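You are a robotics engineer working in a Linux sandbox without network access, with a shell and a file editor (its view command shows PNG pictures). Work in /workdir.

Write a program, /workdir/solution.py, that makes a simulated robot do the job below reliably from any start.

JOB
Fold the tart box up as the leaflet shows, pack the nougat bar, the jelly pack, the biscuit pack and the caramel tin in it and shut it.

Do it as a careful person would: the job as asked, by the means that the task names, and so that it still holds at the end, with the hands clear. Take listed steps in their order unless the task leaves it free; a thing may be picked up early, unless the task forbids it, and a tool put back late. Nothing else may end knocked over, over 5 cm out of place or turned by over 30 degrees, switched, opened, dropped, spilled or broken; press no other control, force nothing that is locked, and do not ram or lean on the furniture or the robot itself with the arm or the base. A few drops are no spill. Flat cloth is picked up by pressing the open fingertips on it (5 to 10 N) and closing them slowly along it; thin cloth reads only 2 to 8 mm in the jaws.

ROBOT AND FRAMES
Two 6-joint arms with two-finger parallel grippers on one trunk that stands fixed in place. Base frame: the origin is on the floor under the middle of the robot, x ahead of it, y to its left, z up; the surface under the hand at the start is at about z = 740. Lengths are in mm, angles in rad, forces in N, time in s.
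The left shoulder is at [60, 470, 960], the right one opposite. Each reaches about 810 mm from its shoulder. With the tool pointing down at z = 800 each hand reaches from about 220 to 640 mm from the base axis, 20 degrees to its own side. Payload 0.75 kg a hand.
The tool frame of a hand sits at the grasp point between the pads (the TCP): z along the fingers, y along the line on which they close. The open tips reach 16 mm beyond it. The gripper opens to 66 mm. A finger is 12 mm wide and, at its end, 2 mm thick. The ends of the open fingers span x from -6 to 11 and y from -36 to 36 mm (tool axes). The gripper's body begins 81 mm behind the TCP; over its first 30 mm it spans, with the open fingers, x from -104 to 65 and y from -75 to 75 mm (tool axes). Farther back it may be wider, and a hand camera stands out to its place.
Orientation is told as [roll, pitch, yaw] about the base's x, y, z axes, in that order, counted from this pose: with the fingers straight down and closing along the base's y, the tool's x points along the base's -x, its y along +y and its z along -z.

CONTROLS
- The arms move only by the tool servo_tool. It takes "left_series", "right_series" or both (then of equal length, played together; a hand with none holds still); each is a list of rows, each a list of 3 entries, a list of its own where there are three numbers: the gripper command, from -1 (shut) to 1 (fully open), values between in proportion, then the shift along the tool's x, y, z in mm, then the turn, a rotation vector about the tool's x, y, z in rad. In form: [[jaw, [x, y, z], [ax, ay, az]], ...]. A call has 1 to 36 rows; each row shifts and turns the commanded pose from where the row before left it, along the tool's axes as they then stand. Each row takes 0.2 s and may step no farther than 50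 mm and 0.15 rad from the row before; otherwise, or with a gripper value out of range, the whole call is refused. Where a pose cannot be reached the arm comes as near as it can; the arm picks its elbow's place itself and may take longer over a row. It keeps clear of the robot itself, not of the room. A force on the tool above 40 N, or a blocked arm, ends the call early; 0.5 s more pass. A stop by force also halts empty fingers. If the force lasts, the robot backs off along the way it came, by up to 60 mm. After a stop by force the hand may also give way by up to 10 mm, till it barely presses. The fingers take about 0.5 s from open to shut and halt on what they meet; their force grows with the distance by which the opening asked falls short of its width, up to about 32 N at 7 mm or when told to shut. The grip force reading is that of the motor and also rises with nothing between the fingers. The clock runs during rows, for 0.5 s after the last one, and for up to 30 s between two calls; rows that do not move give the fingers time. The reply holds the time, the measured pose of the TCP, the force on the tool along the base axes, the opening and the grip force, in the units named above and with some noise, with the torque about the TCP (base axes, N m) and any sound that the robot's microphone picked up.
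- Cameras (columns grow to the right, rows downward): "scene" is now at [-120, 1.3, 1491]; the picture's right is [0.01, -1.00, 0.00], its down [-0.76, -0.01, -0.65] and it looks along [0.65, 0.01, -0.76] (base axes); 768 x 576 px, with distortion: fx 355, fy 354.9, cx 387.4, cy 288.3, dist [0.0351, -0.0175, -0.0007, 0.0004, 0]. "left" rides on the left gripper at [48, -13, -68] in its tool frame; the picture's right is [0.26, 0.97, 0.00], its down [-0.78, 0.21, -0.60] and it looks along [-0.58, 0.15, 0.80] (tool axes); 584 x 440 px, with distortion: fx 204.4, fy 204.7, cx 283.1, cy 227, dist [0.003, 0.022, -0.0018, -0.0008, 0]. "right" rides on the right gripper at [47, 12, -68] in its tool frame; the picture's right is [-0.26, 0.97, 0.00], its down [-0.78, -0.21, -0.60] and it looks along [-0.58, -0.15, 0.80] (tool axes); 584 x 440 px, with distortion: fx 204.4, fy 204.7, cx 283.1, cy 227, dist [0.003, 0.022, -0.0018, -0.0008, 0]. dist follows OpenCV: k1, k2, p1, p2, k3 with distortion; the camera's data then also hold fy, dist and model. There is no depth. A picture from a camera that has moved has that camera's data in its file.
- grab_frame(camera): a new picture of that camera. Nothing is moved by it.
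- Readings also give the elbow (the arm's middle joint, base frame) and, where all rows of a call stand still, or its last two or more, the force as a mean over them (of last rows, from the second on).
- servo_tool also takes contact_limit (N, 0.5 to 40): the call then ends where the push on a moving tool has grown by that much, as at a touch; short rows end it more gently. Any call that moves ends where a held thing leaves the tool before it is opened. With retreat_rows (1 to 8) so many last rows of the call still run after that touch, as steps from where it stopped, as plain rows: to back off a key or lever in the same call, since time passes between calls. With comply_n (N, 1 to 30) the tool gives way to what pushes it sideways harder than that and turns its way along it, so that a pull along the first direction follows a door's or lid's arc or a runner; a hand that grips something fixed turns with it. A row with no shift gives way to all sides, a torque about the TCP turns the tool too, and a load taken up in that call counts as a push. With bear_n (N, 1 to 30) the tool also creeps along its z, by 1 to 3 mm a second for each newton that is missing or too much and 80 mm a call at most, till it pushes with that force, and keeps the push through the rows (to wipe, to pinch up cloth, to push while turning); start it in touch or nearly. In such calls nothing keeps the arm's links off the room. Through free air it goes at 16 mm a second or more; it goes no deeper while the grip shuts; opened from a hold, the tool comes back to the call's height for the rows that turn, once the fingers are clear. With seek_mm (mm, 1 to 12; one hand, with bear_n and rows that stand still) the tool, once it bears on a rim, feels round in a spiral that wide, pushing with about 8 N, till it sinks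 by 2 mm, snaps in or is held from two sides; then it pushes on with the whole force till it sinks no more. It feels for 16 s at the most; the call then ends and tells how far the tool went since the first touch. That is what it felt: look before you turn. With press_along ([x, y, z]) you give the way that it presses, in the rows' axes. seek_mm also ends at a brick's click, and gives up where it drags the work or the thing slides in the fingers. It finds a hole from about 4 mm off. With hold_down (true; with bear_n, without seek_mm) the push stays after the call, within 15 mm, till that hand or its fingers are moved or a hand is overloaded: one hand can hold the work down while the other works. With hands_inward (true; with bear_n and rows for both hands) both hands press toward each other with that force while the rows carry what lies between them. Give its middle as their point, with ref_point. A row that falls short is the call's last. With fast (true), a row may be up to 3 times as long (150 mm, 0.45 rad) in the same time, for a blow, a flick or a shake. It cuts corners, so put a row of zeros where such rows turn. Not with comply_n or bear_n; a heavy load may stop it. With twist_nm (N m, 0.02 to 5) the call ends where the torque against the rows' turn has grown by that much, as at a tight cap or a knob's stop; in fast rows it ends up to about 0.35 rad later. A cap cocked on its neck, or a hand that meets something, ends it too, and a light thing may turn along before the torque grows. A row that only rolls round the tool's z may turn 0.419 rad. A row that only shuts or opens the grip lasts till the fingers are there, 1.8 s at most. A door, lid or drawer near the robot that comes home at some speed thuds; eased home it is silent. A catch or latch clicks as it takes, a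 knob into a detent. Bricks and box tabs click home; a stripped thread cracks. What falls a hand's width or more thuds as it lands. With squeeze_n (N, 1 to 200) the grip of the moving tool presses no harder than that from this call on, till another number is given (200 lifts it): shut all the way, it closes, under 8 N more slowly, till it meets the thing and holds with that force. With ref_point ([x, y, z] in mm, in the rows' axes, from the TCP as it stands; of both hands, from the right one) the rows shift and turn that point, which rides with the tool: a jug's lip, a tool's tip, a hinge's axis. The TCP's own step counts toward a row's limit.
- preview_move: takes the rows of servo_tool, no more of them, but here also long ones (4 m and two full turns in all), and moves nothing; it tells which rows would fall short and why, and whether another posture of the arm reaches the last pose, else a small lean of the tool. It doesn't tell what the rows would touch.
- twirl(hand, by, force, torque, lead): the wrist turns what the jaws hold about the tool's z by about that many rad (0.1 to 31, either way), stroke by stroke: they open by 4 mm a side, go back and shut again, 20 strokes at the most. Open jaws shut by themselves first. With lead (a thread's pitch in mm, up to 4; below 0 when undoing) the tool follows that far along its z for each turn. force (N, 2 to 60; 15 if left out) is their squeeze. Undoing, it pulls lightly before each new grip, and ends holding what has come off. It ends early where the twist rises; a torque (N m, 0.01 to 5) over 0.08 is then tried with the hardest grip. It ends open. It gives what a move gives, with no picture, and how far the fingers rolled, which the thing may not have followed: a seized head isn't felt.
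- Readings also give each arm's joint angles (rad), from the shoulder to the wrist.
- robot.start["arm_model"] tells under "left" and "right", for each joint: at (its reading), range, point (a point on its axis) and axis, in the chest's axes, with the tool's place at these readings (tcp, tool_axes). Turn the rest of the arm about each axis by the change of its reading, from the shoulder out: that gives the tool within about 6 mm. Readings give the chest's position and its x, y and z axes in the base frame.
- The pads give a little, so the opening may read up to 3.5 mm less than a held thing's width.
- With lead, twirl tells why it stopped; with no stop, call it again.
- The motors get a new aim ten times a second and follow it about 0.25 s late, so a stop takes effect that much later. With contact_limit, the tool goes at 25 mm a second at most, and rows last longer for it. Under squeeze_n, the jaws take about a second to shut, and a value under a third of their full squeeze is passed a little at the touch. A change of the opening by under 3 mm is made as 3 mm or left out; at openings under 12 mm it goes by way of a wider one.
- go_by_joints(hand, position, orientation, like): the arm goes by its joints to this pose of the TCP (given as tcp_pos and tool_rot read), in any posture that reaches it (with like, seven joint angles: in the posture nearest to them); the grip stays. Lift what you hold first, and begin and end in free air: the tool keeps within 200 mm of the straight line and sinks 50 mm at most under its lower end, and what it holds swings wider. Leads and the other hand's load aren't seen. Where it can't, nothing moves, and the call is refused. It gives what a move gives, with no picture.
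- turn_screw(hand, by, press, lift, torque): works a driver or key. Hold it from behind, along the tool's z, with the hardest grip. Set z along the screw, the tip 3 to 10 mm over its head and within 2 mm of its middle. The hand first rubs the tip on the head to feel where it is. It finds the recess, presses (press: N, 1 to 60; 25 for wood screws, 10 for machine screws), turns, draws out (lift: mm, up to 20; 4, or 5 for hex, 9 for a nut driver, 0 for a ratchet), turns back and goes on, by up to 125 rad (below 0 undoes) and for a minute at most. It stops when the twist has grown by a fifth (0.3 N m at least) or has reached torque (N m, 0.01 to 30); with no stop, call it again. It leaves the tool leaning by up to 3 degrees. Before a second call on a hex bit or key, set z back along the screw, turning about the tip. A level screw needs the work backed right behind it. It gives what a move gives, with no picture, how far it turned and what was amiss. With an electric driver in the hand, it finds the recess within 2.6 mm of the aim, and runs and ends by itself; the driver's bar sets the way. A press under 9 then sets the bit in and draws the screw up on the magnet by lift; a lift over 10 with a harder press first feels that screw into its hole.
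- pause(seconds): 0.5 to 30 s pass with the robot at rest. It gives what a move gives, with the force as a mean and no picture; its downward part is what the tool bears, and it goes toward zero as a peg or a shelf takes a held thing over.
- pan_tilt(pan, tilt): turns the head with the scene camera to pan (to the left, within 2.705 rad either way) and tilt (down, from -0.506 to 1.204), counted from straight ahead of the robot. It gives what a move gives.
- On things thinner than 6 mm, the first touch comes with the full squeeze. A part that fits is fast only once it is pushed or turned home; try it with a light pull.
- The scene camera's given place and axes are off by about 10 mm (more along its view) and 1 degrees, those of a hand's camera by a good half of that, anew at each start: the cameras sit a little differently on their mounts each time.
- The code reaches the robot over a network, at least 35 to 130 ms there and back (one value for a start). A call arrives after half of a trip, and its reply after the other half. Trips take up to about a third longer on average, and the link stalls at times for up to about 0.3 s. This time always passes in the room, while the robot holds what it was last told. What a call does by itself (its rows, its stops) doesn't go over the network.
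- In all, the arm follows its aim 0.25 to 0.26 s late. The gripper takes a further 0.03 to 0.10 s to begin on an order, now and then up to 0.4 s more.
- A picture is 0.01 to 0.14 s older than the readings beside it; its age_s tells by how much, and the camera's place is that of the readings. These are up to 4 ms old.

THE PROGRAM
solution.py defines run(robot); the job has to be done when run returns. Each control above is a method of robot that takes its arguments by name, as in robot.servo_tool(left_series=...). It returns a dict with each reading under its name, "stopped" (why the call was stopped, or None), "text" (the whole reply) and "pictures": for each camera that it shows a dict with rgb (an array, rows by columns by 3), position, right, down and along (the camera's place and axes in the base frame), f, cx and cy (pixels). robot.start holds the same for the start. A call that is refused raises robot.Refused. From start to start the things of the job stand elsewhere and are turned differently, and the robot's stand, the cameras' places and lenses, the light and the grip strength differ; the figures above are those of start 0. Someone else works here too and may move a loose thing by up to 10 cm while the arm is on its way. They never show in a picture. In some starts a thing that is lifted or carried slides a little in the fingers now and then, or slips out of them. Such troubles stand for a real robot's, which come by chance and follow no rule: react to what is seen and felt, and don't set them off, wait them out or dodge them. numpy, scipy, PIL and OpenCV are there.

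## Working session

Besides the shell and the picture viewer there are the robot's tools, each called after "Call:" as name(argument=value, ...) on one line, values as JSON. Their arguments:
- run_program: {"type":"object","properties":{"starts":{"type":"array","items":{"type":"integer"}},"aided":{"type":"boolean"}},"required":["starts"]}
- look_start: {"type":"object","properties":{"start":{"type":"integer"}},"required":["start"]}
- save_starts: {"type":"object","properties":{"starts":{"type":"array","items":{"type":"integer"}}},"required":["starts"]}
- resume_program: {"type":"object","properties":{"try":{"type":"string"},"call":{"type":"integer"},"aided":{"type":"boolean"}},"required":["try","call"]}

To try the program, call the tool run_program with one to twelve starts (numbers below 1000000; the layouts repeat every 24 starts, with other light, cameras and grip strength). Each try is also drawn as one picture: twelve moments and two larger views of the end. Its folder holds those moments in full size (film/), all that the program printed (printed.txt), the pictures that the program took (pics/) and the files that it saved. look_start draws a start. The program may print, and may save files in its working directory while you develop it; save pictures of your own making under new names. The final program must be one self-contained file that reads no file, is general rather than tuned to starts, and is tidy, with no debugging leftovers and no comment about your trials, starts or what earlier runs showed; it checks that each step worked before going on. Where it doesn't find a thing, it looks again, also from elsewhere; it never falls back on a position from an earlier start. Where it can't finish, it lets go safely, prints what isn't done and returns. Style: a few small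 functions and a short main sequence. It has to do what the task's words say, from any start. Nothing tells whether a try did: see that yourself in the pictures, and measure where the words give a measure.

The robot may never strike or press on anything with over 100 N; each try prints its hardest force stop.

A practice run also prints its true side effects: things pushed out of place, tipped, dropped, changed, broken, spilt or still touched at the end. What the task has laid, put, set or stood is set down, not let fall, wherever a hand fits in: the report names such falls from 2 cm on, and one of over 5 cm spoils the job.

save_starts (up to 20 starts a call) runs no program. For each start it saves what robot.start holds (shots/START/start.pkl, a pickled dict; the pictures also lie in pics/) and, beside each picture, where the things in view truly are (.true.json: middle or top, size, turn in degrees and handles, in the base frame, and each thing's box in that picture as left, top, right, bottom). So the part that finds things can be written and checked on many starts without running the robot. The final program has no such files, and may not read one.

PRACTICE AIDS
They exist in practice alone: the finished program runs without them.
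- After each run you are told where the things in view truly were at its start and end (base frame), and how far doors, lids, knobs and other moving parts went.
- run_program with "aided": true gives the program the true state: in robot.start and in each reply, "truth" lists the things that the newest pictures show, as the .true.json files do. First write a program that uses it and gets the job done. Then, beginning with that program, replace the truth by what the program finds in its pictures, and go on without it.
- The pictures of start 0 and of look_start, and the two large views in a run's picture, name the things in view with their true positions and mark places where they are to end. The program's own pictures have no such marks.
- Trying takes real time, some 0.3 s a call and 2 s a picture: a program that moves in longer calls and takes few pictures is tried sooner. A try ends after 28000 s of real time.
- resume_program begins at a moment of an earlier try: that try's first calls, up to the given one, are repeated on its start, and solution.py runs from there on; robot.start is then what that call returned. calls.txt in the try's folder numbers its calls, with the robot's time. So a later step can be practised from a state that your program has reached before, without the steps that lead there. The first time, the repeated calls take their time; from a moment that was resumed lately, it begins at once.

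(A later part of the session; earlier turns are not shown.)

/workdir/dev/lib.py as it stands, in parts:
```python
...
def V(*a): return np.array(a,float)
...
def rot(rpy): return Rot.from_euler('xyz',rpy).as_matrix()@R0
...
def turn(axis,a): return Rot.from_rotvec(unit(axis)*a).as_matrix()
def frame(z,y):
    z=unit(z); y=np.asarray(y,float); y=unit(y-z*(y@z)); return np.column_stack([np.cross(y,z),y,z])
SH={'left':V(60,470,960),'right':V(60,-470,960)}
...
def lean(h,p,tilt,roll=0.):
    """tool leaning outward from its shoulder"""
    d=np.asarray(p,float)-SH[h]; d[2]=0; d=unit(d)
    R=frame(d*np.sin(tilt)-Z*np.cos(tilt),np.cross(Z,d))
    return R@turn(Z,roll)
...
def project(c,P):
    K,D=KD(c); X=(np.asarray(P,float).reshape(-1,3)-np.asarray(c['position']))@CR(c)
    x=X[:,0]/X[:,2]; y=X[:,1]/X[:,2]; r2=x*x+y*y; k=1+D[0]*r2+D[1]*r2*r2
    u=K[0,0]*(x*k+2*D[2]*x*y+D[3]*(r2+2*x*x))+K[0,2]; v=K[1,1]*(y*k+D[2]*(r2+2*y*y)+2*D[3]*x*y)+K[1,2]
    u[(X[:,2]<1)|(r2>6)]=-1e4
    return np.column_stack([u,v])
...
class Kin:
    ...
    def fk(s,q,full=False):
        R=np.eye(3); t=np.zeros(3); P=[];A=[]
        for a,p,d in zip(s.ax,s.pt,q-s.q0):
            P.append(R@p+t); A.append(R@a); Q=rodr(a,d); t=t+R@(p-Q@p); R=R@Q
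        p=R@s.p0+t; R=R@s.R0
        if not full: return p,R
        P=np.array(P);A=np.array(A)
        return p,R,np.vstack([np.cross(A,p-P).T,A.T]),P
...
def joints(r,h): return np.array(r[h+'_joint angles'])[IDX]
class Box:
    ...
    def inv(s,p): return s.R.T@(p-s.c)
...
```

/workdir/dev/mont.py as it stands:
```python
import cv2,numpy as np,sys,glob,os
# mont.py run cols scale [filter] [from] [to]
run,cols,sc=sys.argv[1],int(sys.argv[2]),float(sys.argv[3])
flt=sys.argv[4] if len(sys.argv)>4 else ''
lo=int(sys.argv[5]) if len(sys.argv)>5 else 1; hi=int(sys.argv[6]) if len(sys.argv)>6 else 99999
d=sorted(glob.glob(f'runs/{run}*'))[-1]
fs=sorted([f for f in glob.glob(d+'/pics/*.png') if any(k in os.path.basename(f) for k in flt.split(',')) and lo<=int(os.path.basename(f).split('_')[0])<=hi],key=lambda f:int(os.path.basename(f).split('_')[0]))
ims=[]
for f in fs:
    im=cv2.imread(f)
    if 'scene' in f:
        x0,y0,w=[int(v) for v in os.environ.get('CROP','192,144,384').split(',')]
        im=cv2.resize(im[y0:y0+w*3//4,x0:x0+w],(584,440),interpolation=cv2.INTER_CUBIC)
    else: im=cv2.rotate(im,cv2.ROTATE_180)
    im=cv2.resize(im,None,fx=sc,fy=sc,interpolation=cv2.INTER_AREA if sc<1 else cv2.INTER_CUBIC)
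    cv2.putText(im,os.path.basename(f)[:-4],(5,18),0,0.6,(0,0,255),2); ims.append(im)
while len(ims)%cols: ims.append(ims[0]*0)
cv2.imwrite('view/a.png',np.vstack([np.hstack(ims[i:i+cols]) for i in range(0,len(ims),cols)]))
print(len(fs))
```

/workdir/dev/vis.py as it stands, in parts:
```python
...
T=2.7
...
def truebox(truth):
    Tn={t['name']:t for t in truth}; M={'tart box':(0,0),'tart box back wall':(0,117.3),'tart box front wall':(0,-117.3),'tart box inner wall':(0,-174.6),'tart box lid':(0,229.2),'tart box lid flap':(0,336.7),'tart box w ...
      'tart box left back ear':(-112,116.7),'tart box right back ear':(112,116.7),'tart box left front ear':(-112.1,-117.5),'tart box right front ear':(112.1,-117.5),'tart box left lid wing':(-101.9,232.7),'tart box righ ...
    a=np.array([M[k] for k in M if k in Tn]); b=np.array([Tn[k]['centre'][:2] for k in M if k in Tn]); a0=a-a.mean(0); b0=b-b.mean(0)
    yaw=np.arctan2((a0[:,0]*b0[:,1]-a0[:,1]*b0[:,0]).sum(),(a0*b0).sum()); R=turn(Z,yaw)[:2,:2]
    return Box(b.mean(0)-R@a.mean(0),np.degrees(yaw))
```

View /workdir/view/a.png

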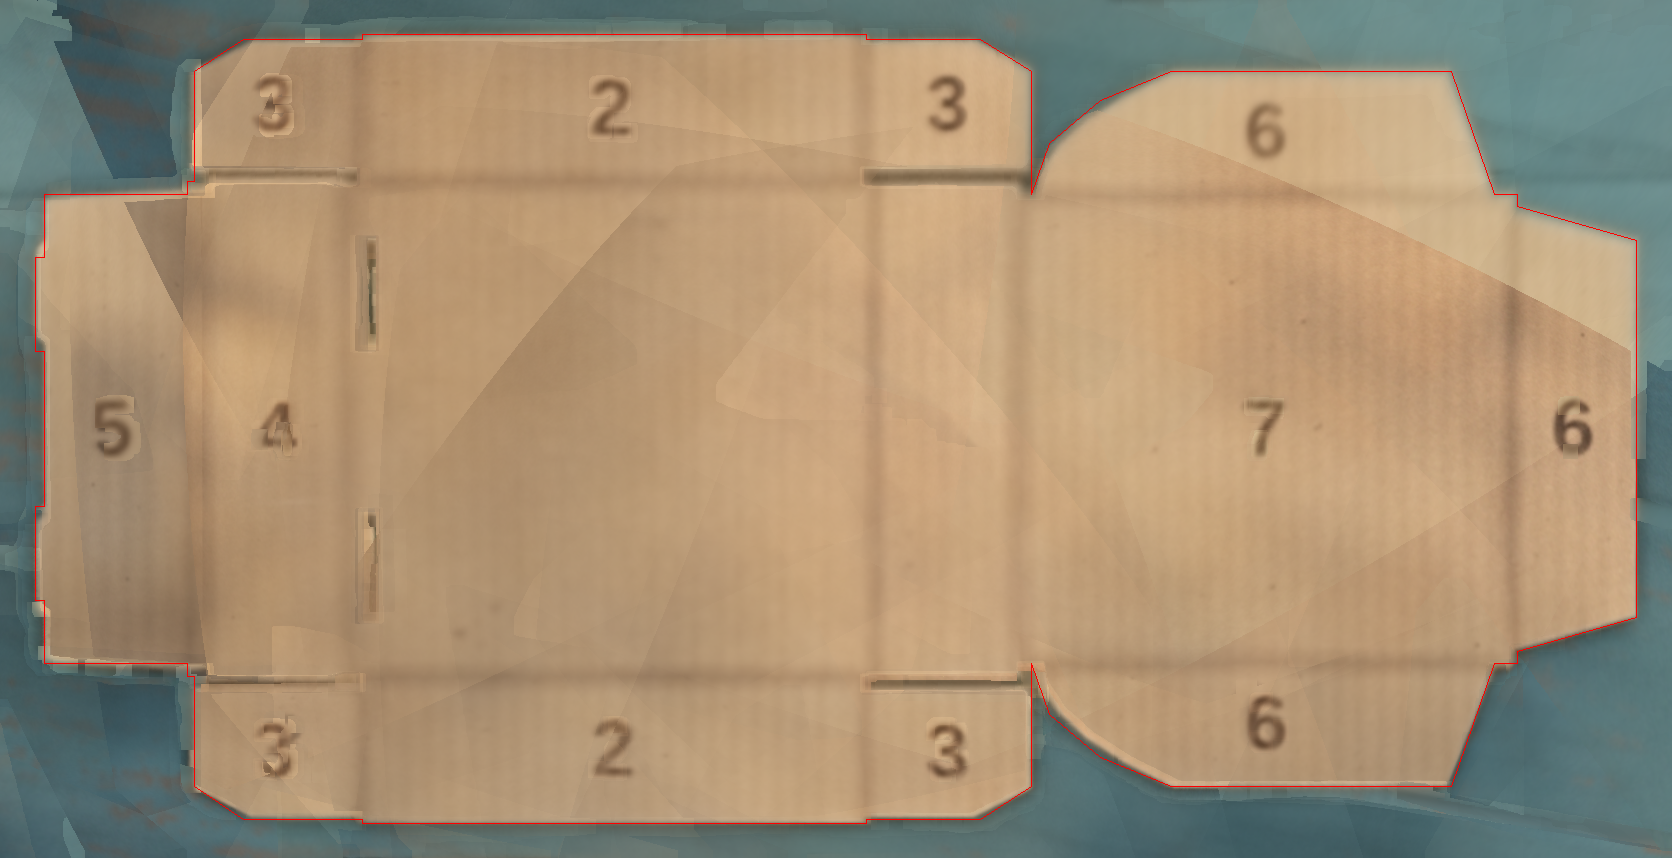

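```bash
cd /workdir; cat > dev/pnp2.py <<'E'
from vis import *
out=pickle.load(open('dev/pnp.pkl','rb'))
def grav(k,q):
    p,R,J,P=k.fk(q,True); com=p+R@V(-12,0,-125)
    tau=[]
    for j in range(6):
        t=np.cross(com-P[j],-Z)@J[3:,j]*0.9
        if j<3: t+=np.cross((P[2]+P[4])/2-P[j],-Z)@J[3:,j]*0.8
        if j<2: t+=np.cross((P[1]+P[2])/2-P[j],-Z)@J[3:,j]*0.8
        tau.append(t*9.81e-3)
    return np.array(tau)
for s in (8,21,4):
    D=pickle.load(open(f'runs/009_start{s}/log.pkl','rb'))
    for h in SH:
        k=Kin(D['start'],h); L=[r for r in out if r['s']==s and r['h']==h and np.abs(r['x'][:3]).max()<26 and r['n']>45]
        rows=[]
        for r in L:
            p,R,J,P=k.fk(r['q'],True); c=r['pic']['position']
            Jc=np.vstack([np.cross(J[3:].T,c-P).T,J[3:]]); M=np.block([[R,0*R],[0*R,R]])
            W=np.linalg.cholesky(np.linalg.inv(r['cov']+np.diag(V(.7,.7,.7,.002,.002,.002)**2))).T
            rows.append((Jc,M,W,grav(k,r['q']),r))
        # mount + per-picture joint errors with a weak prior
        def solve(feats,show=False):
            A=[];b=[]
            for Jc,M,W,tau,r in rows:
                cols=[M]+[Jc[:,[j]]*f(tau,r) for j,f,sd in feats]; A.append(W@np.hstack(cols)); b.append(W@r['x'])
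            A=np.vstack(A);b=np.concatenate(b); sd=np.r_[4,4,4,.01,.01,.01,[f[2] for f in feats]]
            w=np.ones(len(b))
            for it in range(8):
                x=np.linalg.solve((A.T*w)@A+np.diag(sd**-2),(A.T*w)@b); w=1/(1+((A@x-b)/3)**2)
            return x,(A@x-b)
        base=[(j,lambda t,r:1,.05) for j in range(6)]
        x,res=solve(base); print(s,h,len(L),'offsets only: med %.2f rms %.2f'%(np.median(abs(res)),res.std()))
        F=base+[(j,(lambda j:lambda t,r:t[j])(j),.02) for j in (1,2,4)]+[(j,(lambda j:lambda t,r:np.tanh(t[j]/0.01))(j),.05) for j in (3,5)]
        x,res=solve(F); print('   full: med %.2f rms %.2f'%(np.median(abs(res)),res.std()),'mount',x[:3],np.degrees(x[3:6]),'off',np.degrees(x[6:12]),'flex',x[12:15]*1000,'play',np.degrees(x[15:]))
        if h=='left' or s==4:
          for Jc,M,W,tau,r in sorted(rows,key=lambda a:a[3][3]):
            e=r['x']-M@x[:6]; A=W@Jc; pr=np.diag(V(.01,.01,.01,.1,.1,.1)**-2); dq=np.linalg.solve(A.T@A+pr,A.T@W@e)
            if s!=21: print('      tau',np.round(tau[3:]*100),'d',np.sign(r['d_'][3:]),'dq',np.degrees(dq))
E
python3 dev/pnp2.py
```

```text
8 left 14 offsets only: med 1.09 rms 2.06
   full: med 0.94 rms 1.89 mount [ 4.8 -1.4 -2.7] [-0.1  0.   0. ] off [ 0.1 -1.7  1.1  1.6 -3.8 -0.6] flex [  0.8   3.  -12.1] play [0.2 0. ]
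      tau [-29.  18.   4.] d [-1.  1.  1.] dq [-0.3  0.3  0.5  2.5 -3.4 -1.9]
      tau [-27.   2.  -1.] d [1. 1. 1.] dq [ 0.4 -1.1  1.3  1.1 -4.  -0.2]
      tau [-18.  -7.  -3.] d [-1. -1. -1.] dq [ 0.2 -1.5  1.4  0.  -3.8  0.9]
      tau [-14.  18.  -0.] d [ 1. -1.  1.] dq [ 0.6 -0.8  0.8  1.2 -3.7  0.1]
      tau [-9. 24.  2.] d [ 1.  1. -1.] dq [-0.  -1.1  1.8  1.8 -4.1 -0.9]
      tau [-7. 33.  4.] d [-1. -1. -1.] dq [-0.4 -0.5  1.2  4.4 -3.7 -4. ]
      tau [-6. 22. -2.] d [-1. -1. -1.] dq [ 0.2 -0.4  0.3  1.6 -2.9 -0.3]
      tau [ 1. 23. -2.] d [-1.  1.  1.] dq [-0.3 -0.8  0.9  2.4 -3.  -0.9]
      tau [ 4. 21. -2.] d [-1.  1. -1.] dq [-0.1 -0.1 -0.1  2.4 -2.9 -1.2]
      tau [ 4. 43. -1.] d [1. 1. 1.] dq [-0.4  0.   0.2  3.1 -3.9 -2.1]
      tau [12. 33. -2.] d [ 1.  1. -1.] dq [ 0.4 -1.1  1.2  1.4 -3.6 -0.3]
      tau [15. 10.  0.] d [-1. -1.  1.] dq [-0.2 -0.4 -0.3  2.5 -1.9 -0.6]
      tau [17. 16.  3.] d [ 1.  1. -1.] dq [-0.2 -1.4  0.3  6.3 -2.5 -4.9]
      tau [22. 16. -1.] d [-1. -1. -1.] dq [ 0.5 -0.4 -0.6  2.2 -1.1  0.2]
8 right 12 offsets only: med 0.69 rms 1.77
   full: med 0.66 rms 1.73 mount [1.1 8.1 4.6] [ 0.6  0.2 -0.2] off [ 0.5  1.  -0.5 -1.  -0.1 -2.2] flex [-1.  -0.5  4.7] play [0. 0.]
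21 left 15 offsets only: med 0.69 rms 3.18
   full: med 0.73 rms 3.12 mount [-4.6 -3.9 -2. ] [-0.   0.2  0.1] off [-0.1  0.8 -0.7  0.4  0.4 -1.1] flex [-0.6  0.9  0.7] play [0.1 0. ]
21 right 16 offsets only: med 0.62 rms 1.33
   full: med 0.62 rms 1.33 mount [ 5.7  2.9 -0.6] [ 0.2 -0.4  0.1] off [ 0.2  0.4 -0.5 -1.5  0.2  2.1] flex [ 0.1  1.2 -4.6] play [-0.  0.]
4 left 15 offsets only: med 0.96 rms 1.79
   full: med 0.97 rms 1.80 mount [-2.   1.1 -0.8] [ 0.3  0.2 -0. ] off [-1.1 -0.2  0.2  2.4  1.5 -0.3] flex [ 1.1 -3.5  7.5] play [0. 0.]
      tau [-22.  15.  -1.] d [ 1. -1. -1.] dq [-1.  -0.   0.1  2.8  1.2 -0.6]
      tau [-13.  28.  -1.] d [ 1. -1. -1.] dq [-1.2  0.2 -0.4  2.7  1.6 -0.6]
      tau [-11.  38.   0.] d [ 1.  1. -1.] dq [-1.1 -0.3  0.7  2.4  0.8 -0.3]
      tau [-9. 24. -2.] d [-1.  1.  1.] dq [-0.6  0.6 -0.9  2.   1.4  0.5]
      tau [-9. 22.  2.] d [-1.  1. -1.] dq [-1.1  0.1 -0.2  2.2  1.4 -0.2]
      tau [-3. 18. -1.] d [ 1. -1.  1.] dq [-1.5  0.4  0.8  3.3 -1.  -1.2]
      tau [-1.  9. -1.] d [-1.  1. -1.] dq [-1.2 -0.  -0.2  2.2  1.3 -0.3]
      tau [ 2. 13.  0.] d [1. 1. 1.] dq [-1.3  0.3 -0.8  2.6  2.1 -0.5]
      tau [ 3. 31.  1.] d [ 1. -1. -1.] dq [-1.5  0.5  0.3  3.1  0.1 -0.9]
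      tau [ 6. 24. -1.] d [-1. -1.  1.] dq [-1.4  0.1 -0.3  2.7  1.4 -0.9]
      tau [13. 11.  1.] d [-1. -1.  1.] dq [-0.9 -0.1  0.   2.1  1.   0.2]
      tau [13. 40.  1.] d [-1.  1.  1.] dq [-0.9 -0.7  0.4  3.1  2.1 -0.4]
      tau [17. 28.  1.] d [-1.  1.  1.] dq [-2.  -0.1  1.   3.9 -0.6 -2.2]
      tau [24. -2. -2.] d [ 1.  1. -1.] dq [-0.8  0.2 -0.3  1.7  1.8  0.6]
      tau [30.  1.  4.] d [-1.  1.  1.] dq [-1.1  0.4  0.2  0.2  0.9  1.7]
4 right 13 offsets only: med 1.03 rms 1.95
   full: med 0.90 rms 1.92 mount [-1.3 -1.8 -3.2] [ 0.8 -0.2  0.1] off [ 1.1 -0.   0.9 -3.9 -0.6  1.5] flex [ 0.9 -4.3 -9.8] play [-0.1  0. ]
      tau [-19.  16.  -2.] d [-1. -1. -1.] dq [ 0.8  0.2 -0.3 -4.   0.2  1.7]
      tau [-17.  21.   4.] d [ 1. -1.  1.] dq [ 1.3  0.2  0.4 -4.  -1.3  1.8]
      tau [-14.  15.  -0.] d [ 1.  1. -1.] dq [ 1.   0.4 -0.1 -3.7 -0.2  1.4]
      tau [-12.  40.   1.] d [ 1. -1. -1.] dq [ 0.8  0.8  0.3 -2.4 -1.8  0.1]
      tau [-11.  23.  -1.] d [-1.  1.  1.] dq [ 1.8  0.1  0.3 -4.  -1.1  2.1]
      tau [-10.  26.  -2.] d [-1.  1.  1.] dq [ 0.8  0.  -0.  -4.1 -0.   1.7]
      tau [-6. 26. -1.] d [-1.  1.  1.] dq [ 0.9  0.5 -0.  -3.4 -1.   0.7]
      tau [-3. 32.  2.] d [-1. -1. -1.] dq [ 1.4  0.1  0.3 -4.5 -1.2  2.6]
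      tau [ 2. 47.  4.] d [ 1. -1.  1.] dq [ 0.7 -1.   0.2 -1.5  0.8 -1. ]
      tau [ 8. 19. -1.] d [-1.  1.  1.] dq [ 1.1  0.3  0.4 -4.  -1.5  1.5]
      tau [18. 33. -0.] d [ 1. -1. -1.] dq [ 1.1  0.9 -1.1 -3.2  0.2  0.9]
      tau [19. 11.  0.] d [-1. -1.  1.] dq [ 1.9 -0.2  0.1 -4.3 -0.2  2.4]
      tau [23. 12.  1.] d [-1. -1. -1.] dq [ 1.   0.5  0.3 -4.5 -0.8  1.9]
```

```bash
cd /workdir; cat > dev/fric2.py <<'E'
from lib import *
np.set_printoptions(precision=2)
S=[]
for s in (8,21,4):
    D=pickle.load(open(f'runs/009_start{s}/log.pkl','rb'))
    for h in SH:
        k=Kin(D['start'],h)
        for l in D['log']:
            if l['h']==h and 'qb' in l:
                p,R,J,P=k.fk(l['qb'],True)
                l['lev']=lambda j,pt,J=J,P=P: -np.cross(J[3:,j],pt-P[j])[2]/500
                l['pts']=(P[2],P[4],p); l['id']=(s,h); l['R']=R; S.append(l)
ids=sorted({l['id'] for l in S})
for j in range(6):
  for mode in (0,1,2):
    A=[];b=[];I=[]
    for l in S:
        mv=l['qb'][j]-l['qa'][j]
        if abs(mv)<0.008 or np.sign(mv)!=np.sign(l['d'][j]): continue
        if j in(3,5) and abs(l['qb'][4])<0.5: continue
        sg=np.sign(mv); e,w,p=l['pts']; f=[1,sg]
        if j==1: L=[l['lev'](j,e),l['lev'](j,w),l['lev'](j,p)]; f+=L+[sg*(L[0]+L[1]+L[2])/3]
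        if j==2: L=[l['lev'](j,w),l['lev'](j,p)]; f+=L+[sg*(L[0]+L[1])/2]
        if j in(3,4): L=l['lev'](j,p); f+=[L]
        if mode>=1: f+=[np.sign(l['d'][i]) for i in range(6) if i!=j]
        if mode==2: f+=[float(l['id']==i) for i in ids[1:]]
        A.append(f); b.append((l['qb'][j]-l['qc'][j])*1000)
    A=np.array(A);b=np.array(b); x=np.linalg.lstsq(A,b,rcond=None)[0]
    print(j,len(b),'sd %.1f'%np.std(A@x-b),x)
E
python3 dev/fric2.py
```

```text
0 288 sd 2.0 [-0.59 -2.67]
0 288 sd 2.0 [-0.59 -2.64  0.04  0.17  0.28  0.03 -0.01]
0 288 sd 1.7 [ 0.27 -2.74  0.02  0.18  0.26  0.03 -0.11 -1.53 -2.09 -2.05  0.78 -0.26]
1 252 sd 3.1 [-16.58 -10.49   6.2   23.42   2.2  -13.2 ]
1 252 sd 3.1 [-16.37 -10.53   5.49  23.63   2.09 -13.15   0.21   0.01  -0.26   0.09  -0.07]
1 252 sd 2.8 [-19.04 -10.33   2.4   25.     3.8  -13.41   0.13   0.1   -0.19  -0.03   0.03  -1.36   0.96   0.66   2.15   2.82]
2 285 sd 5.3 [ 11.45 -14.98 -33.43   6.28  13.51]
2 285 sd 5.2 [  9.73 -14.84 -31.5    7.54  13.48   0.16   0.72   0.59  -0.12   0.1 ]
2 285 sd 5.0 [ 10.81 -15.09 -31.44   7.21  14.01   0.16   0.71   0.55  -0.1   -0.05  -0.98  -0.65  -1.12   0.8   -3.28]
3 219 sd 6.2 [ 1.65 -3.35 22.89]
3 219 sd 6.2 [ 1.61 -3.36 23.52 -0.53 -0.13 -0.3   0.07  0.22]
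3 219 sd 5.9 [-0.72 -3.36 18.01 -0.43 -0.2  -0.25 -0.18  0.45  0.73  4.07  4.07  1.22  4.39]
4 288 sd 5.0 [ 3.03 -3.94  8.17]
4 288 sd 4.9 [ 3.06 -3.95  6.63 -0.31 -0.84 -0.48 -0.78  0.32]
4 288 sd 4.5 [ 4.82 -3.78  4.3  -0.24 -0.71 -0.6  -0.68  0.31  0.55 -1.25 -2.78 -5.26 -0.59]
5 219 sd 6.5 [-1.99 -3.38]
5 219 sd 6.4 [-1.94 -3.24  0.28  0.22  0.53  0.81 -0.25]
5 219 sd 5.8 [ 1.16 -3.64  0.22  0.18  0.41  0.66  0.08 -4.07 -3.81 -6.66  1.39 -5.79]
```

```bash
cd /workdir; cat > dev/mot.py <<'E'
from lib import *
TIP=V(0,0,16)
class Arm:
    def __init__(s,rig,h):
        s.rig=rig; s.h=h; st=rig.robot.start; s.k=Kin(st,h); s.off=np.zeros(6); s.tcp=np.zeros(3)
        s.jaw=float(np.clip(st[h+'_grip_width']/33-1,-1,1)); s.dir=np.zeros(6); s.bias=np.zeros(6)
        s.read(st); s.cmd=s.raw; s.aim=s.q.copy(); s.qc=s.q.copy()
    def read(s,r):
        h=s.h; s.raw=(V(*r[h+'_tcp_pos']),rot(r[h+'_tool_rot'])); q=joints(r,h)
        p,R,J,_=s.k.fk(q,True); W=V(10,10,10,2500,2500,2500); e=np.r_[s.raw[0]-p,Rot.from_matrix(s.raw[1]@R.T).as_rotvec()]*W; J=J*W[:,None]
        s.q=q+np.linalg.solve(J.T@J+np.eye(6)*2000**2,J.T@e)
        s.F=V(*r[h+'_wrist_force']); s.w=r[h+'_grip_width']; s.gf=r[h+'_grasp_force']
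    def fk(s,q): p,R=s.k.fk(q+s.off); return p+R@TIP,R
    def ik(s,p,R,q):
        q,e=s.k.ik(p-R@TIP,R,q+s.off); return q-s.off,e
    @property
    def pose(s): return s.fk(s.q)
    @property
    def goal(s): return s.fk(s.aim)
    def lag(s,q,d):
        p,R,J,P=s.k.fk(q,True); lev=lambda j,pt:-np.cross(J[3:,j],pt-P[j])[2]/500
        a,b,c=lev(1,P[2]),lev(1,P[4]),lev(1,p); e,f=lev(2,P[4]),lev(2,p)
        mid=V(-.6,-16.6+6.2*a+23.4*b+2.2*c,11.5-33.4*e+6.3*f,1.6+23*lev(3,p),3+8*lev(4,p),-2)
        band=V(2.7,10.5+4.4*(a+b+c),np.clip(15-6.7*(e+f),5,10),3.3,3.9,3.4)
        return (mid-band*d)/1000+s.bias
    def plan(s,way,step=30,ang=0.11):
        p,R=s.goal; q=s.aim; jaw=s.jaw; out=[]
        for w in way:
            P,Q=np.asarray(w[0],float),w[1]
            if len(w)>2: jaw=w[2]
            rv=Rot.from_matrix(R.T@Q).as_rotvec(); n=int(max(1,np.ceil(np.linalg.norm(P-p)/step-1e-3),np.ceil(np.linalg.norm(rv)/ang-1e-3)))
            for i in range(1,n+1):
                q,e=s.ik(p+(P-p)*i/n,R@Rot.from_rotvec(rv*i/n).as_matrix(),q)
                if e>2: print('   ik miss',s.h,round(e,1),np.round(q,2).tolist(),(p+(P-p)*i/n))
                out.append((q,jaw))
            p,R=P,Q
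        return out
    def rows(s,plan):
        rows=[]; p,R=s.cmd; ref=s.q.copy()
        for q,jaw in plan:
            d=q-ref; go=np.abs(d)>0.002; s.dir=np.where(go,np.sign(d),s.dir); ref=np.where(go,q,ref)
            s.qc=q-s.lag(q,s.dir); P,Q=s.k.fk(s.qc); rv=Rot.from_matrix(R.T@Q).as_rotvec()
            n=int(max(1,np.ceil(np.linalg.norm(P-p)/49),np.ceil(np.linalg.norm(rv)/0.148)))
            for i in range(n):
                rows.append([jaw,(R.T@(P-p)/n).tolist(),(rv/n).tolist()]); R=R@Rot.from_rotvec(rv/n).as_matrix()
            p,R=P,Q; s.aim=q; s.jaw=jaw
        s.cmd=(p,R); return rows
    def go(s,*way,step=30,ang=0.11,**kw): return s.rig.play({s:s.plan(way,step,ang)},**kw)
    def settle(s,tol=1.5,tries=3):
        for i in range(tries):
            if np.linalg.norm(s.pose[0]-s.goal[0])<tol: break
            err=s.q-s.aim; s.bias=np.clip(s.bias+np.where(s.dir*err<0,1,0.5)*err*0.7,-.015,.015)
            s.rig.play({s:[(s.aim,s.jaw)]*1})
    def press(s,force,depth=2,tries=5):
        """lower until the reading shows this force"""
        p,R=s.goal; 
        for i in range(tries):
            s.go((p-Z*depth,R),step=2.5)
            f=s.F[2]-3
            s.show(f'press d{depth:.1f}')
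            if 0.7*force<f<1.5*force: break
            depth+=np.clip((force-f)/2.5,-5,4)
    def show(s,tag=''):
        p,R=s.pose; B=s.rig.B
        print(f'[{s.rig.n}] {tag} {s.h[0]} tip',B.inv(p),'err',B.R.T@(p-s.goal[0]),'F',B.R.T@s.F,'w',s.w,s.rig.state())
class Rig2:
    def __init__(s,robot):
        s.robot=robot; s.last=robot.start; s.n=0; s.left=Arm(s,'left'); s.right=Arm(s,'right'); s.arms=(s.left,s.right); s.B=None; s.T={}; s.take(robot.start); s.n=0
    def take(s,r):
        s.n+=1
        for t in r.get('truth',[]): s.T[t['name']]=t
        if 'left_tcp_pos' in r:
            s.last=r
            for a in s.arms: a.read(r)
        return r
    def play(s,plans,**kw):
        rows={a:a.rows(p) for a,p in plans.items()}; n=max(map(len,rows.values()))
        for a in rows: rows[a]+=[[a.jaw,[0,0,0],[0,0,0]]]*(n-len(rows[a]))
        for i in range(0,n,36):
            r=s.take(s.robot.servo_tool(**{a.h+'_series':v[i:i+36] for a,v in rows.items()},**kw))
            ex=[l[:200] for l in r['text'].split('\n') if not l.startswith(('time_s','left_','right_','chest','head pan','stops so far')) and 'joints allow' not in l]
            if ex: print('  !!',s.n,ex)
            if r['stopped'] or 'out of reach' in r['text']:
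                for a in rows: a.cmd=a.raw; a.aim=a.q.copy()
                break
        return r
    def both(s,ways,step=30,ang=0.11,**kw): return s.play({a:a.plan(w,step,ang) for a,w in ways.items()},**kw)
    def pic(s,cam): return s.take(s.robot.grab_frame(camera=cam))['pictures'][cam]
    def state(s):
        b=s.T.get('tart box')
        if not b: return ''
        sh=lambda k:''.join(w[0] for w in k[9:].split())
        return f"box {b['centre']} {b['yaw']} t{b['tilt']} "+' '.join(f"{sh(k)}={v['now']:.0f}" for k,v in s.T.items() if 'now' in v and abs(v['now'])>0.6)
E
cat > solution.py <<'E'
import sys; sys.path.insert(0,'/workdir/dev')
from mot import *
from vis import truebox
def run(robot):
    g=Rig2(robot); B=g.B=truebox(robot.start['truth']); L,Rr=g.left,g.right
    L.off=np.radians([-0.1,0.8,-0.7,0.4,0.4,-1.1]); Rr.off=np.radians([0.2,0.4,-0.5,-1.5,0.2,2.1])
    P=B.p(0,60,2.7); R=lean('right',P,0.7)
    Rr.go((P+Z*80,R,-1),(P+Z*12,R)); Rr.show(); Rr.settle(); Rr.show('settled'); Rr.go((P+Z*4,R),step=4); Rr.press(10)
    R=frame(B.d(-0.3,0.35,-0.88),B.d(1,0,0))
    if R[:,0]@Z>0: R=R@turn(Z,np.pi)
    y=-30
    L.go((B.p(150,y,100),R,-1),(B.p(150,y,12),R)); L.show(); L.settle(); L.show('settled'); L.go((B.p(150,y,3),R),step=4); L.press(3)
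    z0=B.inv(L.goal[0])[2]
    g.pic('scene')
    for x,z in ((144,z0),(140,z0),(137,z0),(134,z0),(133,5),(131,12),(127,22),(120,32),(110,42),(98,46),(85,46),(72,42),(60,36),(50,28)):
        L.go((B.p(x,y,z),R),step=3); L.show(f'{x} {z}')
        if x in(131,85,50): g.pic('scene')
    L.go((B.p(70,y,50),R),(B.p(100,y,70),R),step=10); L.show('away')
    g.pic('scene')
    for i in range(3): g.take(robot.pause(seconds=5)); print(g.state())
E
```

```text
(no output)
```

Call:
run_program(starts=[21], aided=true)

```text
start 21: the program ran to its end; ended at 56 s after 35 calls; force stops 0; side effects: tart box is still touched; picture: runs/010_start21/film.png
truly, at the start (base frame, mm): tart box middle [459.0, 6.0, 741.0], turned -170.0 degrees; nougat bar middle [436.0, 375.0, 749.0], turned -77.0 degrees; tart box inside top [459.0, 4.0, 743.0], turned -170.0 degrees; jelly pack middle [598.0, 345.0, 749.0], turned -168.0 degrees; biscuit pack middle [491.0, -494.0, 749.0], turned -168.0 degrees; caramel tin middle [323.0, -387.0, 749.0], turned 152.0 degrees; tart box right back ear middle [368.0, -128.0, 741.0], turned to 0.0 degrees (shut 90.0, open 0.0); tart box right front ear middle [328.0, 102.0, 741.0], turned to -0.0 degrees (shut 90.0, open 0.0); tart box right side middle [348.0, -13.0, 741.0], turned to 0.0 degrees (shut 90.0, open 0.0); tart box wall top middle [434.0, 150.0, 741.0], turned to -0.0 degrees (shut 90.0, open 0.0); tart box inner wall middle [429.0, 178.0, 741.0], turned to 0.0 degrees (shut 90.0, open 0.0); tart box front wall middle [439.0, 121.0, 741.0], turned to -0.0 degrees (shut 90.0, open 0.0); tart box right lid wing middle [398.0, -241.0, 741.0], turned to 0.0 degrees (shut 90.0, open 0.0); tart box back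 wall middle [479.0, -110.0, 741.0], turned to -0.0 degrees (shut 90.0, open 0.0); tart box lid middle [498.0, -220.0, 741.0], turned to 0.0 degrees (shut 90.0, open 0.0); tart box left front ear middle [549.0, 141.0, 741.0], turned to -0.0 degrees (shut 90.0, open 0.0)
truly, at the end (base frame, mm): tart box middle [461.0, 8.0, 741.0], turned -170.0 degrees; nougat bar middle [436.0, 375.0, 749.0], turned -77.0 degrees; tart box inside top [462.0, 7.0, 743.0], turned -170.0 degrees; jelly pack middle [598.0, 345.0, 749.0], turned -168.0 degrees; biscuit pack middle [491.0, -494.0, 749.0], turned -168.0 degrees; caramel tin middle [323.0, -387.0, 749.0], turned 152.0 degrees; tart box back wall middle [481.0, -107.0, 741.0], turned to 0.0 degrees (shut 90.0, open 0.0); tart box right side middle [351.0, -11.0, 742.0], turned to 0.2 degrees (shut 90.0, open 0.0); tart box right back ear middle [371.0, -126.0, 742.0], turned to 0.0 degrees (shut 90.0, open 0.0); tart box right front ear middle [331.0, 105.0, 742.0], turned to -0.0 degrees (shut 90.0, open 0.0); tart box left back ear middle [592.0, -87.0, 742.0], turned to 0.0 degrees (shut 90.0, open 0.0); tart box left side middle [572.0, 28.0, 742.0], turned to 0.0 degrees (shut 90.0, open 0.0); tart box front wall middle [441.0, 124.0, 741.0], turned to -0.0 degrees (shut 90.0, open 0.0); tart box lid middle [501.0, -218.0, 741.0], turned to -0.0 degrees (shut 90.0, open 0.0); tart box wall top middle [436.0, 152.0, 741.0], turned to 0.0 degrees (shut 90.0, open 0.0); tart box right lid wing middle [401.0, -238.0, 742.0], turned to 0.0 degrees (shut 90.0, open 0.0)
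truly, parts that move: tart box right back ear turns from 90 (shut) to 0 (open) degrees: 0 at the start, 0 to 0 on the way, 0 at the end; tart box right front ear turns from 90 (shut) to 0 (open) degrees: -0 at the start, -0 to -0 on the way, -0 at the end; tart box right side turns from 90 (shut) to 0 (open) degrees: 0 at the start, 0 to 0.2 on the way, 0.2 at the end; tart box wall top turns from 90 (shut) to 0 (open) degrees: -0 at the start, -0 to -0 on the way, 0 at the end; tart box inner wall turns from 90 (shut) to 0 (open) degrees: 0 at the start, 0 to 0 on the way, -0 at the end; tart box front wall turns from 90 (shut) to 0 (open) degrees: -0 at the start, -0 to -0 on the way, -0 at the end; tart box right lid wing turns from 90 (shut) to 0 (open) degrees: 0 at the start, 0 to 0 on the way, 0 at the end; tart box back wall turns from 90 (shut) to 0 (open) degrees: -0 at the start, -0 to -0 on the way, 0 at the end
.8 -0.2  0.4] F [ 0.3 -0.5  2.9] w 0.0 box [461.0, 8.0, 741.0] -170.0 t0 
[8] settled l tip [150.8 -30.2  12.4] err [ 0.8 -0.2  0.4] F [ 0.3 -0.5  2.9] w 0.0 box [461.0, 8.0, 741.0] -170.0 t0 
[10] press d2.0 l tip [149.9 -31.2  -0.6] err [-0.1 -1.2 -1.6] F [ 1.  -1.3  2.9] w 0.0 box [461.0, 8.0, 741.0] -170.0 t0 
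[11] press d3.2 l tip [149.4 -30.9  -1. ] err [-0.6 -0.9 -0.8] F [ 0.1 -1.2  3.2] w 0.0 box [461.0, 8.0, 741.0] -170.0 t0 
[12] press d4.4 l tip [149.  -31.   -1.4] err [-1.  -1.  -0.1] F [ 0.7 -2.3  5.9] w 0.0 box [461.0, 8.0, 741.0] -170.0 t0 
[14] 144 -1.3604807743234917 l tip [143.  -28.8  -1.1] err [-1.   1.2  0.2] F [ 1.7 -7.6  3.5] w 0.0 box [461.0, 8.0, 741.0] -170.0 t0 
[15] 140 -1.3604807743234917 l tip [139.2 -26.6  -0. ] err [-0.8  3.4  1.3] F [ 1.8 -7.9  2.1] w 0.0 box [461.0, 8.0, 741.0] -170.0 t0 
[16] 137 -1.3604807743234917 l tip [135.8 -28.9  -0.8] err [-1.2  1.1  0.6] F [0.3 3.4 2.2] w 0.0 box [461.0, 8.0, 741.0] -170.0 t0 
[17] 134 -1.3604807743234917 l tip [135.5 -29.5  -1.7] err [ 1.5  0.5 -0.3] F [ 3.2 -1.6  5.6] w 0.0 box [461.0, 8.0, 741.0] -170.0 t0 
[18] 133 5 l tip [133.  -30.6   4.7] err [-0.  -0.6 -0.3] F [-1.   3.2 -5.4] w 0.0 box [461.0, 8.0, 741.0] -170.0 t0 
[19] 131 12 l tip [130.6 -30.7  11.4] err [-0.4 -0.7 -0.6] F [-1.4  3.9 -5.7] w 0.0 box [461.0, 8.0, 741.0] -170.0 t0 
[21] 127 22 l tip [126.3 -27.2  23.6] err [-0.7  2.8  1.6] F [ 0.7 -1.2 -5.8] w 0.0 box [461.0, 8.0, 741.0] -170.0 t0 
[22] 120 32 l tip [120.2 -28.9  32.4] err [0.2 1.1 0.4] F [ 0.6 -2.4 -5.2] w 0.0 box [461.0, 8.0, 741.0] -170.0 t0 
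[23] 110 42 l tip [109.7 -29.5  42.6] err [-0.3  0.5  0.6] F [ 1.7 -1.5 -5.7] w 0.0 box [461.0, 8.0, 741.0] -170.0 t0 
[24] 98 46 l tip [ 97.4 -29.9  47.4] err [-0.6  0.1  1.4] F [ 1.3 -2.  -5.5] w 0.0 box [461.0, 8.0, 741.0] -170.0 t0 
[25] 85 46 l tip [ 85.3 -29.3  46.3] err [0.3 0.7 0.3] F [ 3.4 -9.7  1.5] w 0.0 box [461.0, 8.0, 741.0] -170.0 t0 
[27] 72 42 l tip [ 71.9 -29.2  42.4] err [-0.   0.8  0.4] F [ 4.5 -8.6  3.1] w 0.0 box [461.0, 8.0, 741.0] -170.0 t0 
[28] 60 36 l tip [ 60.5 -29.3  36.2] err [0.5 0.7 0.2] F [ 4.3 -8.6  2.1] w 0.0 box [461.0, 8.0, 741.0] -170.0 t0 
[29] 50 28 l tip [ 49.9 -29.7  28.4] err [-0.1  0.3  0.4] F [ 5.1 -8.6  3. ] w 0.0 box [461.0, 8.0, 741.0] -170.0 t0 
[31] away l tip [ 98.3 -29.3  70.7] err [-1.7  0.7  0.7] F [-4.   9.4 -5.3] w 0.0 box [461.0, 8.0, 741.0] -170.0 t0 
box [461.0, 8.0, 741.0] -170.0 t0 
box [461.0, 8.0, 741.0] -170.0 t0 
box [461.0, 8.0, 741.0] -170.0 t0
```

```bash
cd /workdir; head -9 runs/010_start21/printed.txt | cut -c1-200; CROP=250,170,200 python3 dev/mont.py 010 3 0.8 scene 1 24
```

```text
[1]  r tip [-0.7 58.5 17.7] err [-0.7 -1.5  3. ] F [6.  2.7 4.2] w 0.0 box [459.0, 6.0, 741.0] -170.0 t0 
[2] settled r tip [ 0.2 59.4 14.6] err [ 0.2 -0.6 -0.1] F [0.8 0.1 2.6] w 0.0 box [459.0, 6.0, 741.0] -170.0 t0 
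[4] press d2.0 r tip [-2.7 57.6  9.6] err [-2.8 -2.4  4.9] F [8.8 5.1 6.8] w 0.0 box [460.0, 7.0, 741.0] -170.0 t0 
[5] press d4.5 r tip [-3.  57.4  9.5] err [-3.  -2.6  7.3] F [2.9 1.2 8.6] w 0.0 box [460.0, 7.0, 741.0] -170.0 t0 
[6] press d6.2 r tip [-4.  56.8  9.6] err [-4.  -3.2  9.2] F [1.7 0.5 9.9] w 0.0 box [461.0, 8.0, 741.0] -170.0 t0 
[7] press d7.5 r tip [-4.  56.8  9.5] err [-4.  -3.2 10.3] F [ 3.   1.9 10.8] w 0.0 box [461.0, 8.0, 741.0] -170.0 t0 
[8]  l tip [150.8 -30.2  12.4] err [ 0.8 -0.2  0.4] F [ 0.3 -0.5  2.9] w 0.0 box [461.0, 8.0, 741.0] -170.0 t0 
[8] settled l tip [150.8 -30.2  12.4] err [ 0.8 -0.2  0.4] F [ 0.3 -0.5  2.9] w 0.0 box [461.0, 8.0, 741.0] -170.0 t0 
[10] press d2.0 l tip [149.9 -31.2  -0.6] err [-0.1 -1.2 -1.6] F [ 1.  -1.3  2.9] w 0.0 box [461.0, 8.0, 741.0] -170.0 t0 
2
```

View /workdir/view/a.png

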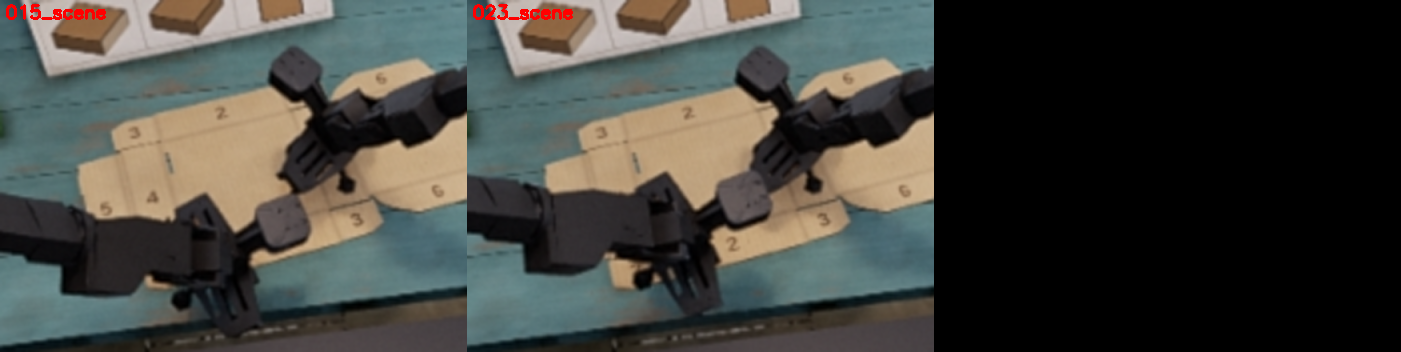

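```bash
cd /workdir; cat > dev/fing.py <<'E'
from vis import *
ims=[]
D=pickle.load(open('runs/009_start4/log.pkl','rb'))
for h in SH:
    row=[]
    for l in [l for l in D['log'] if l['h']==h and 'jaw' in l][1:]:
        c=l['pic']; p,R=l['pose']; w=l['jaw']; print(w,c['f'])
        u=project(c,[p+R@V(0,0,0)])[0]; x0,y0=int(u[0]-115),int(u[1]-75)
        im=c['rgb'][y0:y0+170,x0:x0+230,::-1].astype(np.float32); im=(255*(im/255)**0.55).astype(np.uint8)
        im=cv2.resize(im,None,fx=2.5,fy=2.5,interpolation=cv2.INTER_CUBIC)
        for sx in(-6,6):
            for sy in(-1,1):
                q=(project(c,[p+R@V(sx,sy*w/2,16)])[0]-(x0,y0)+0.5)*2.5; cv2.circle(im,(int(q[0]),int(q[1])),2,(0,0,255) if sx>0 else (0,255,0),-1)
        row.append(im)
    ims.append(np.hstack(row))
cv2.imwrite('view/a.png',np.vstack(ims))
E
python3 dev/fing.py
```

```text
23.2 204.4
0.0 204.4
65.6 204.4
23.2 204.4
0.0 204.4
65.6 204.4
```

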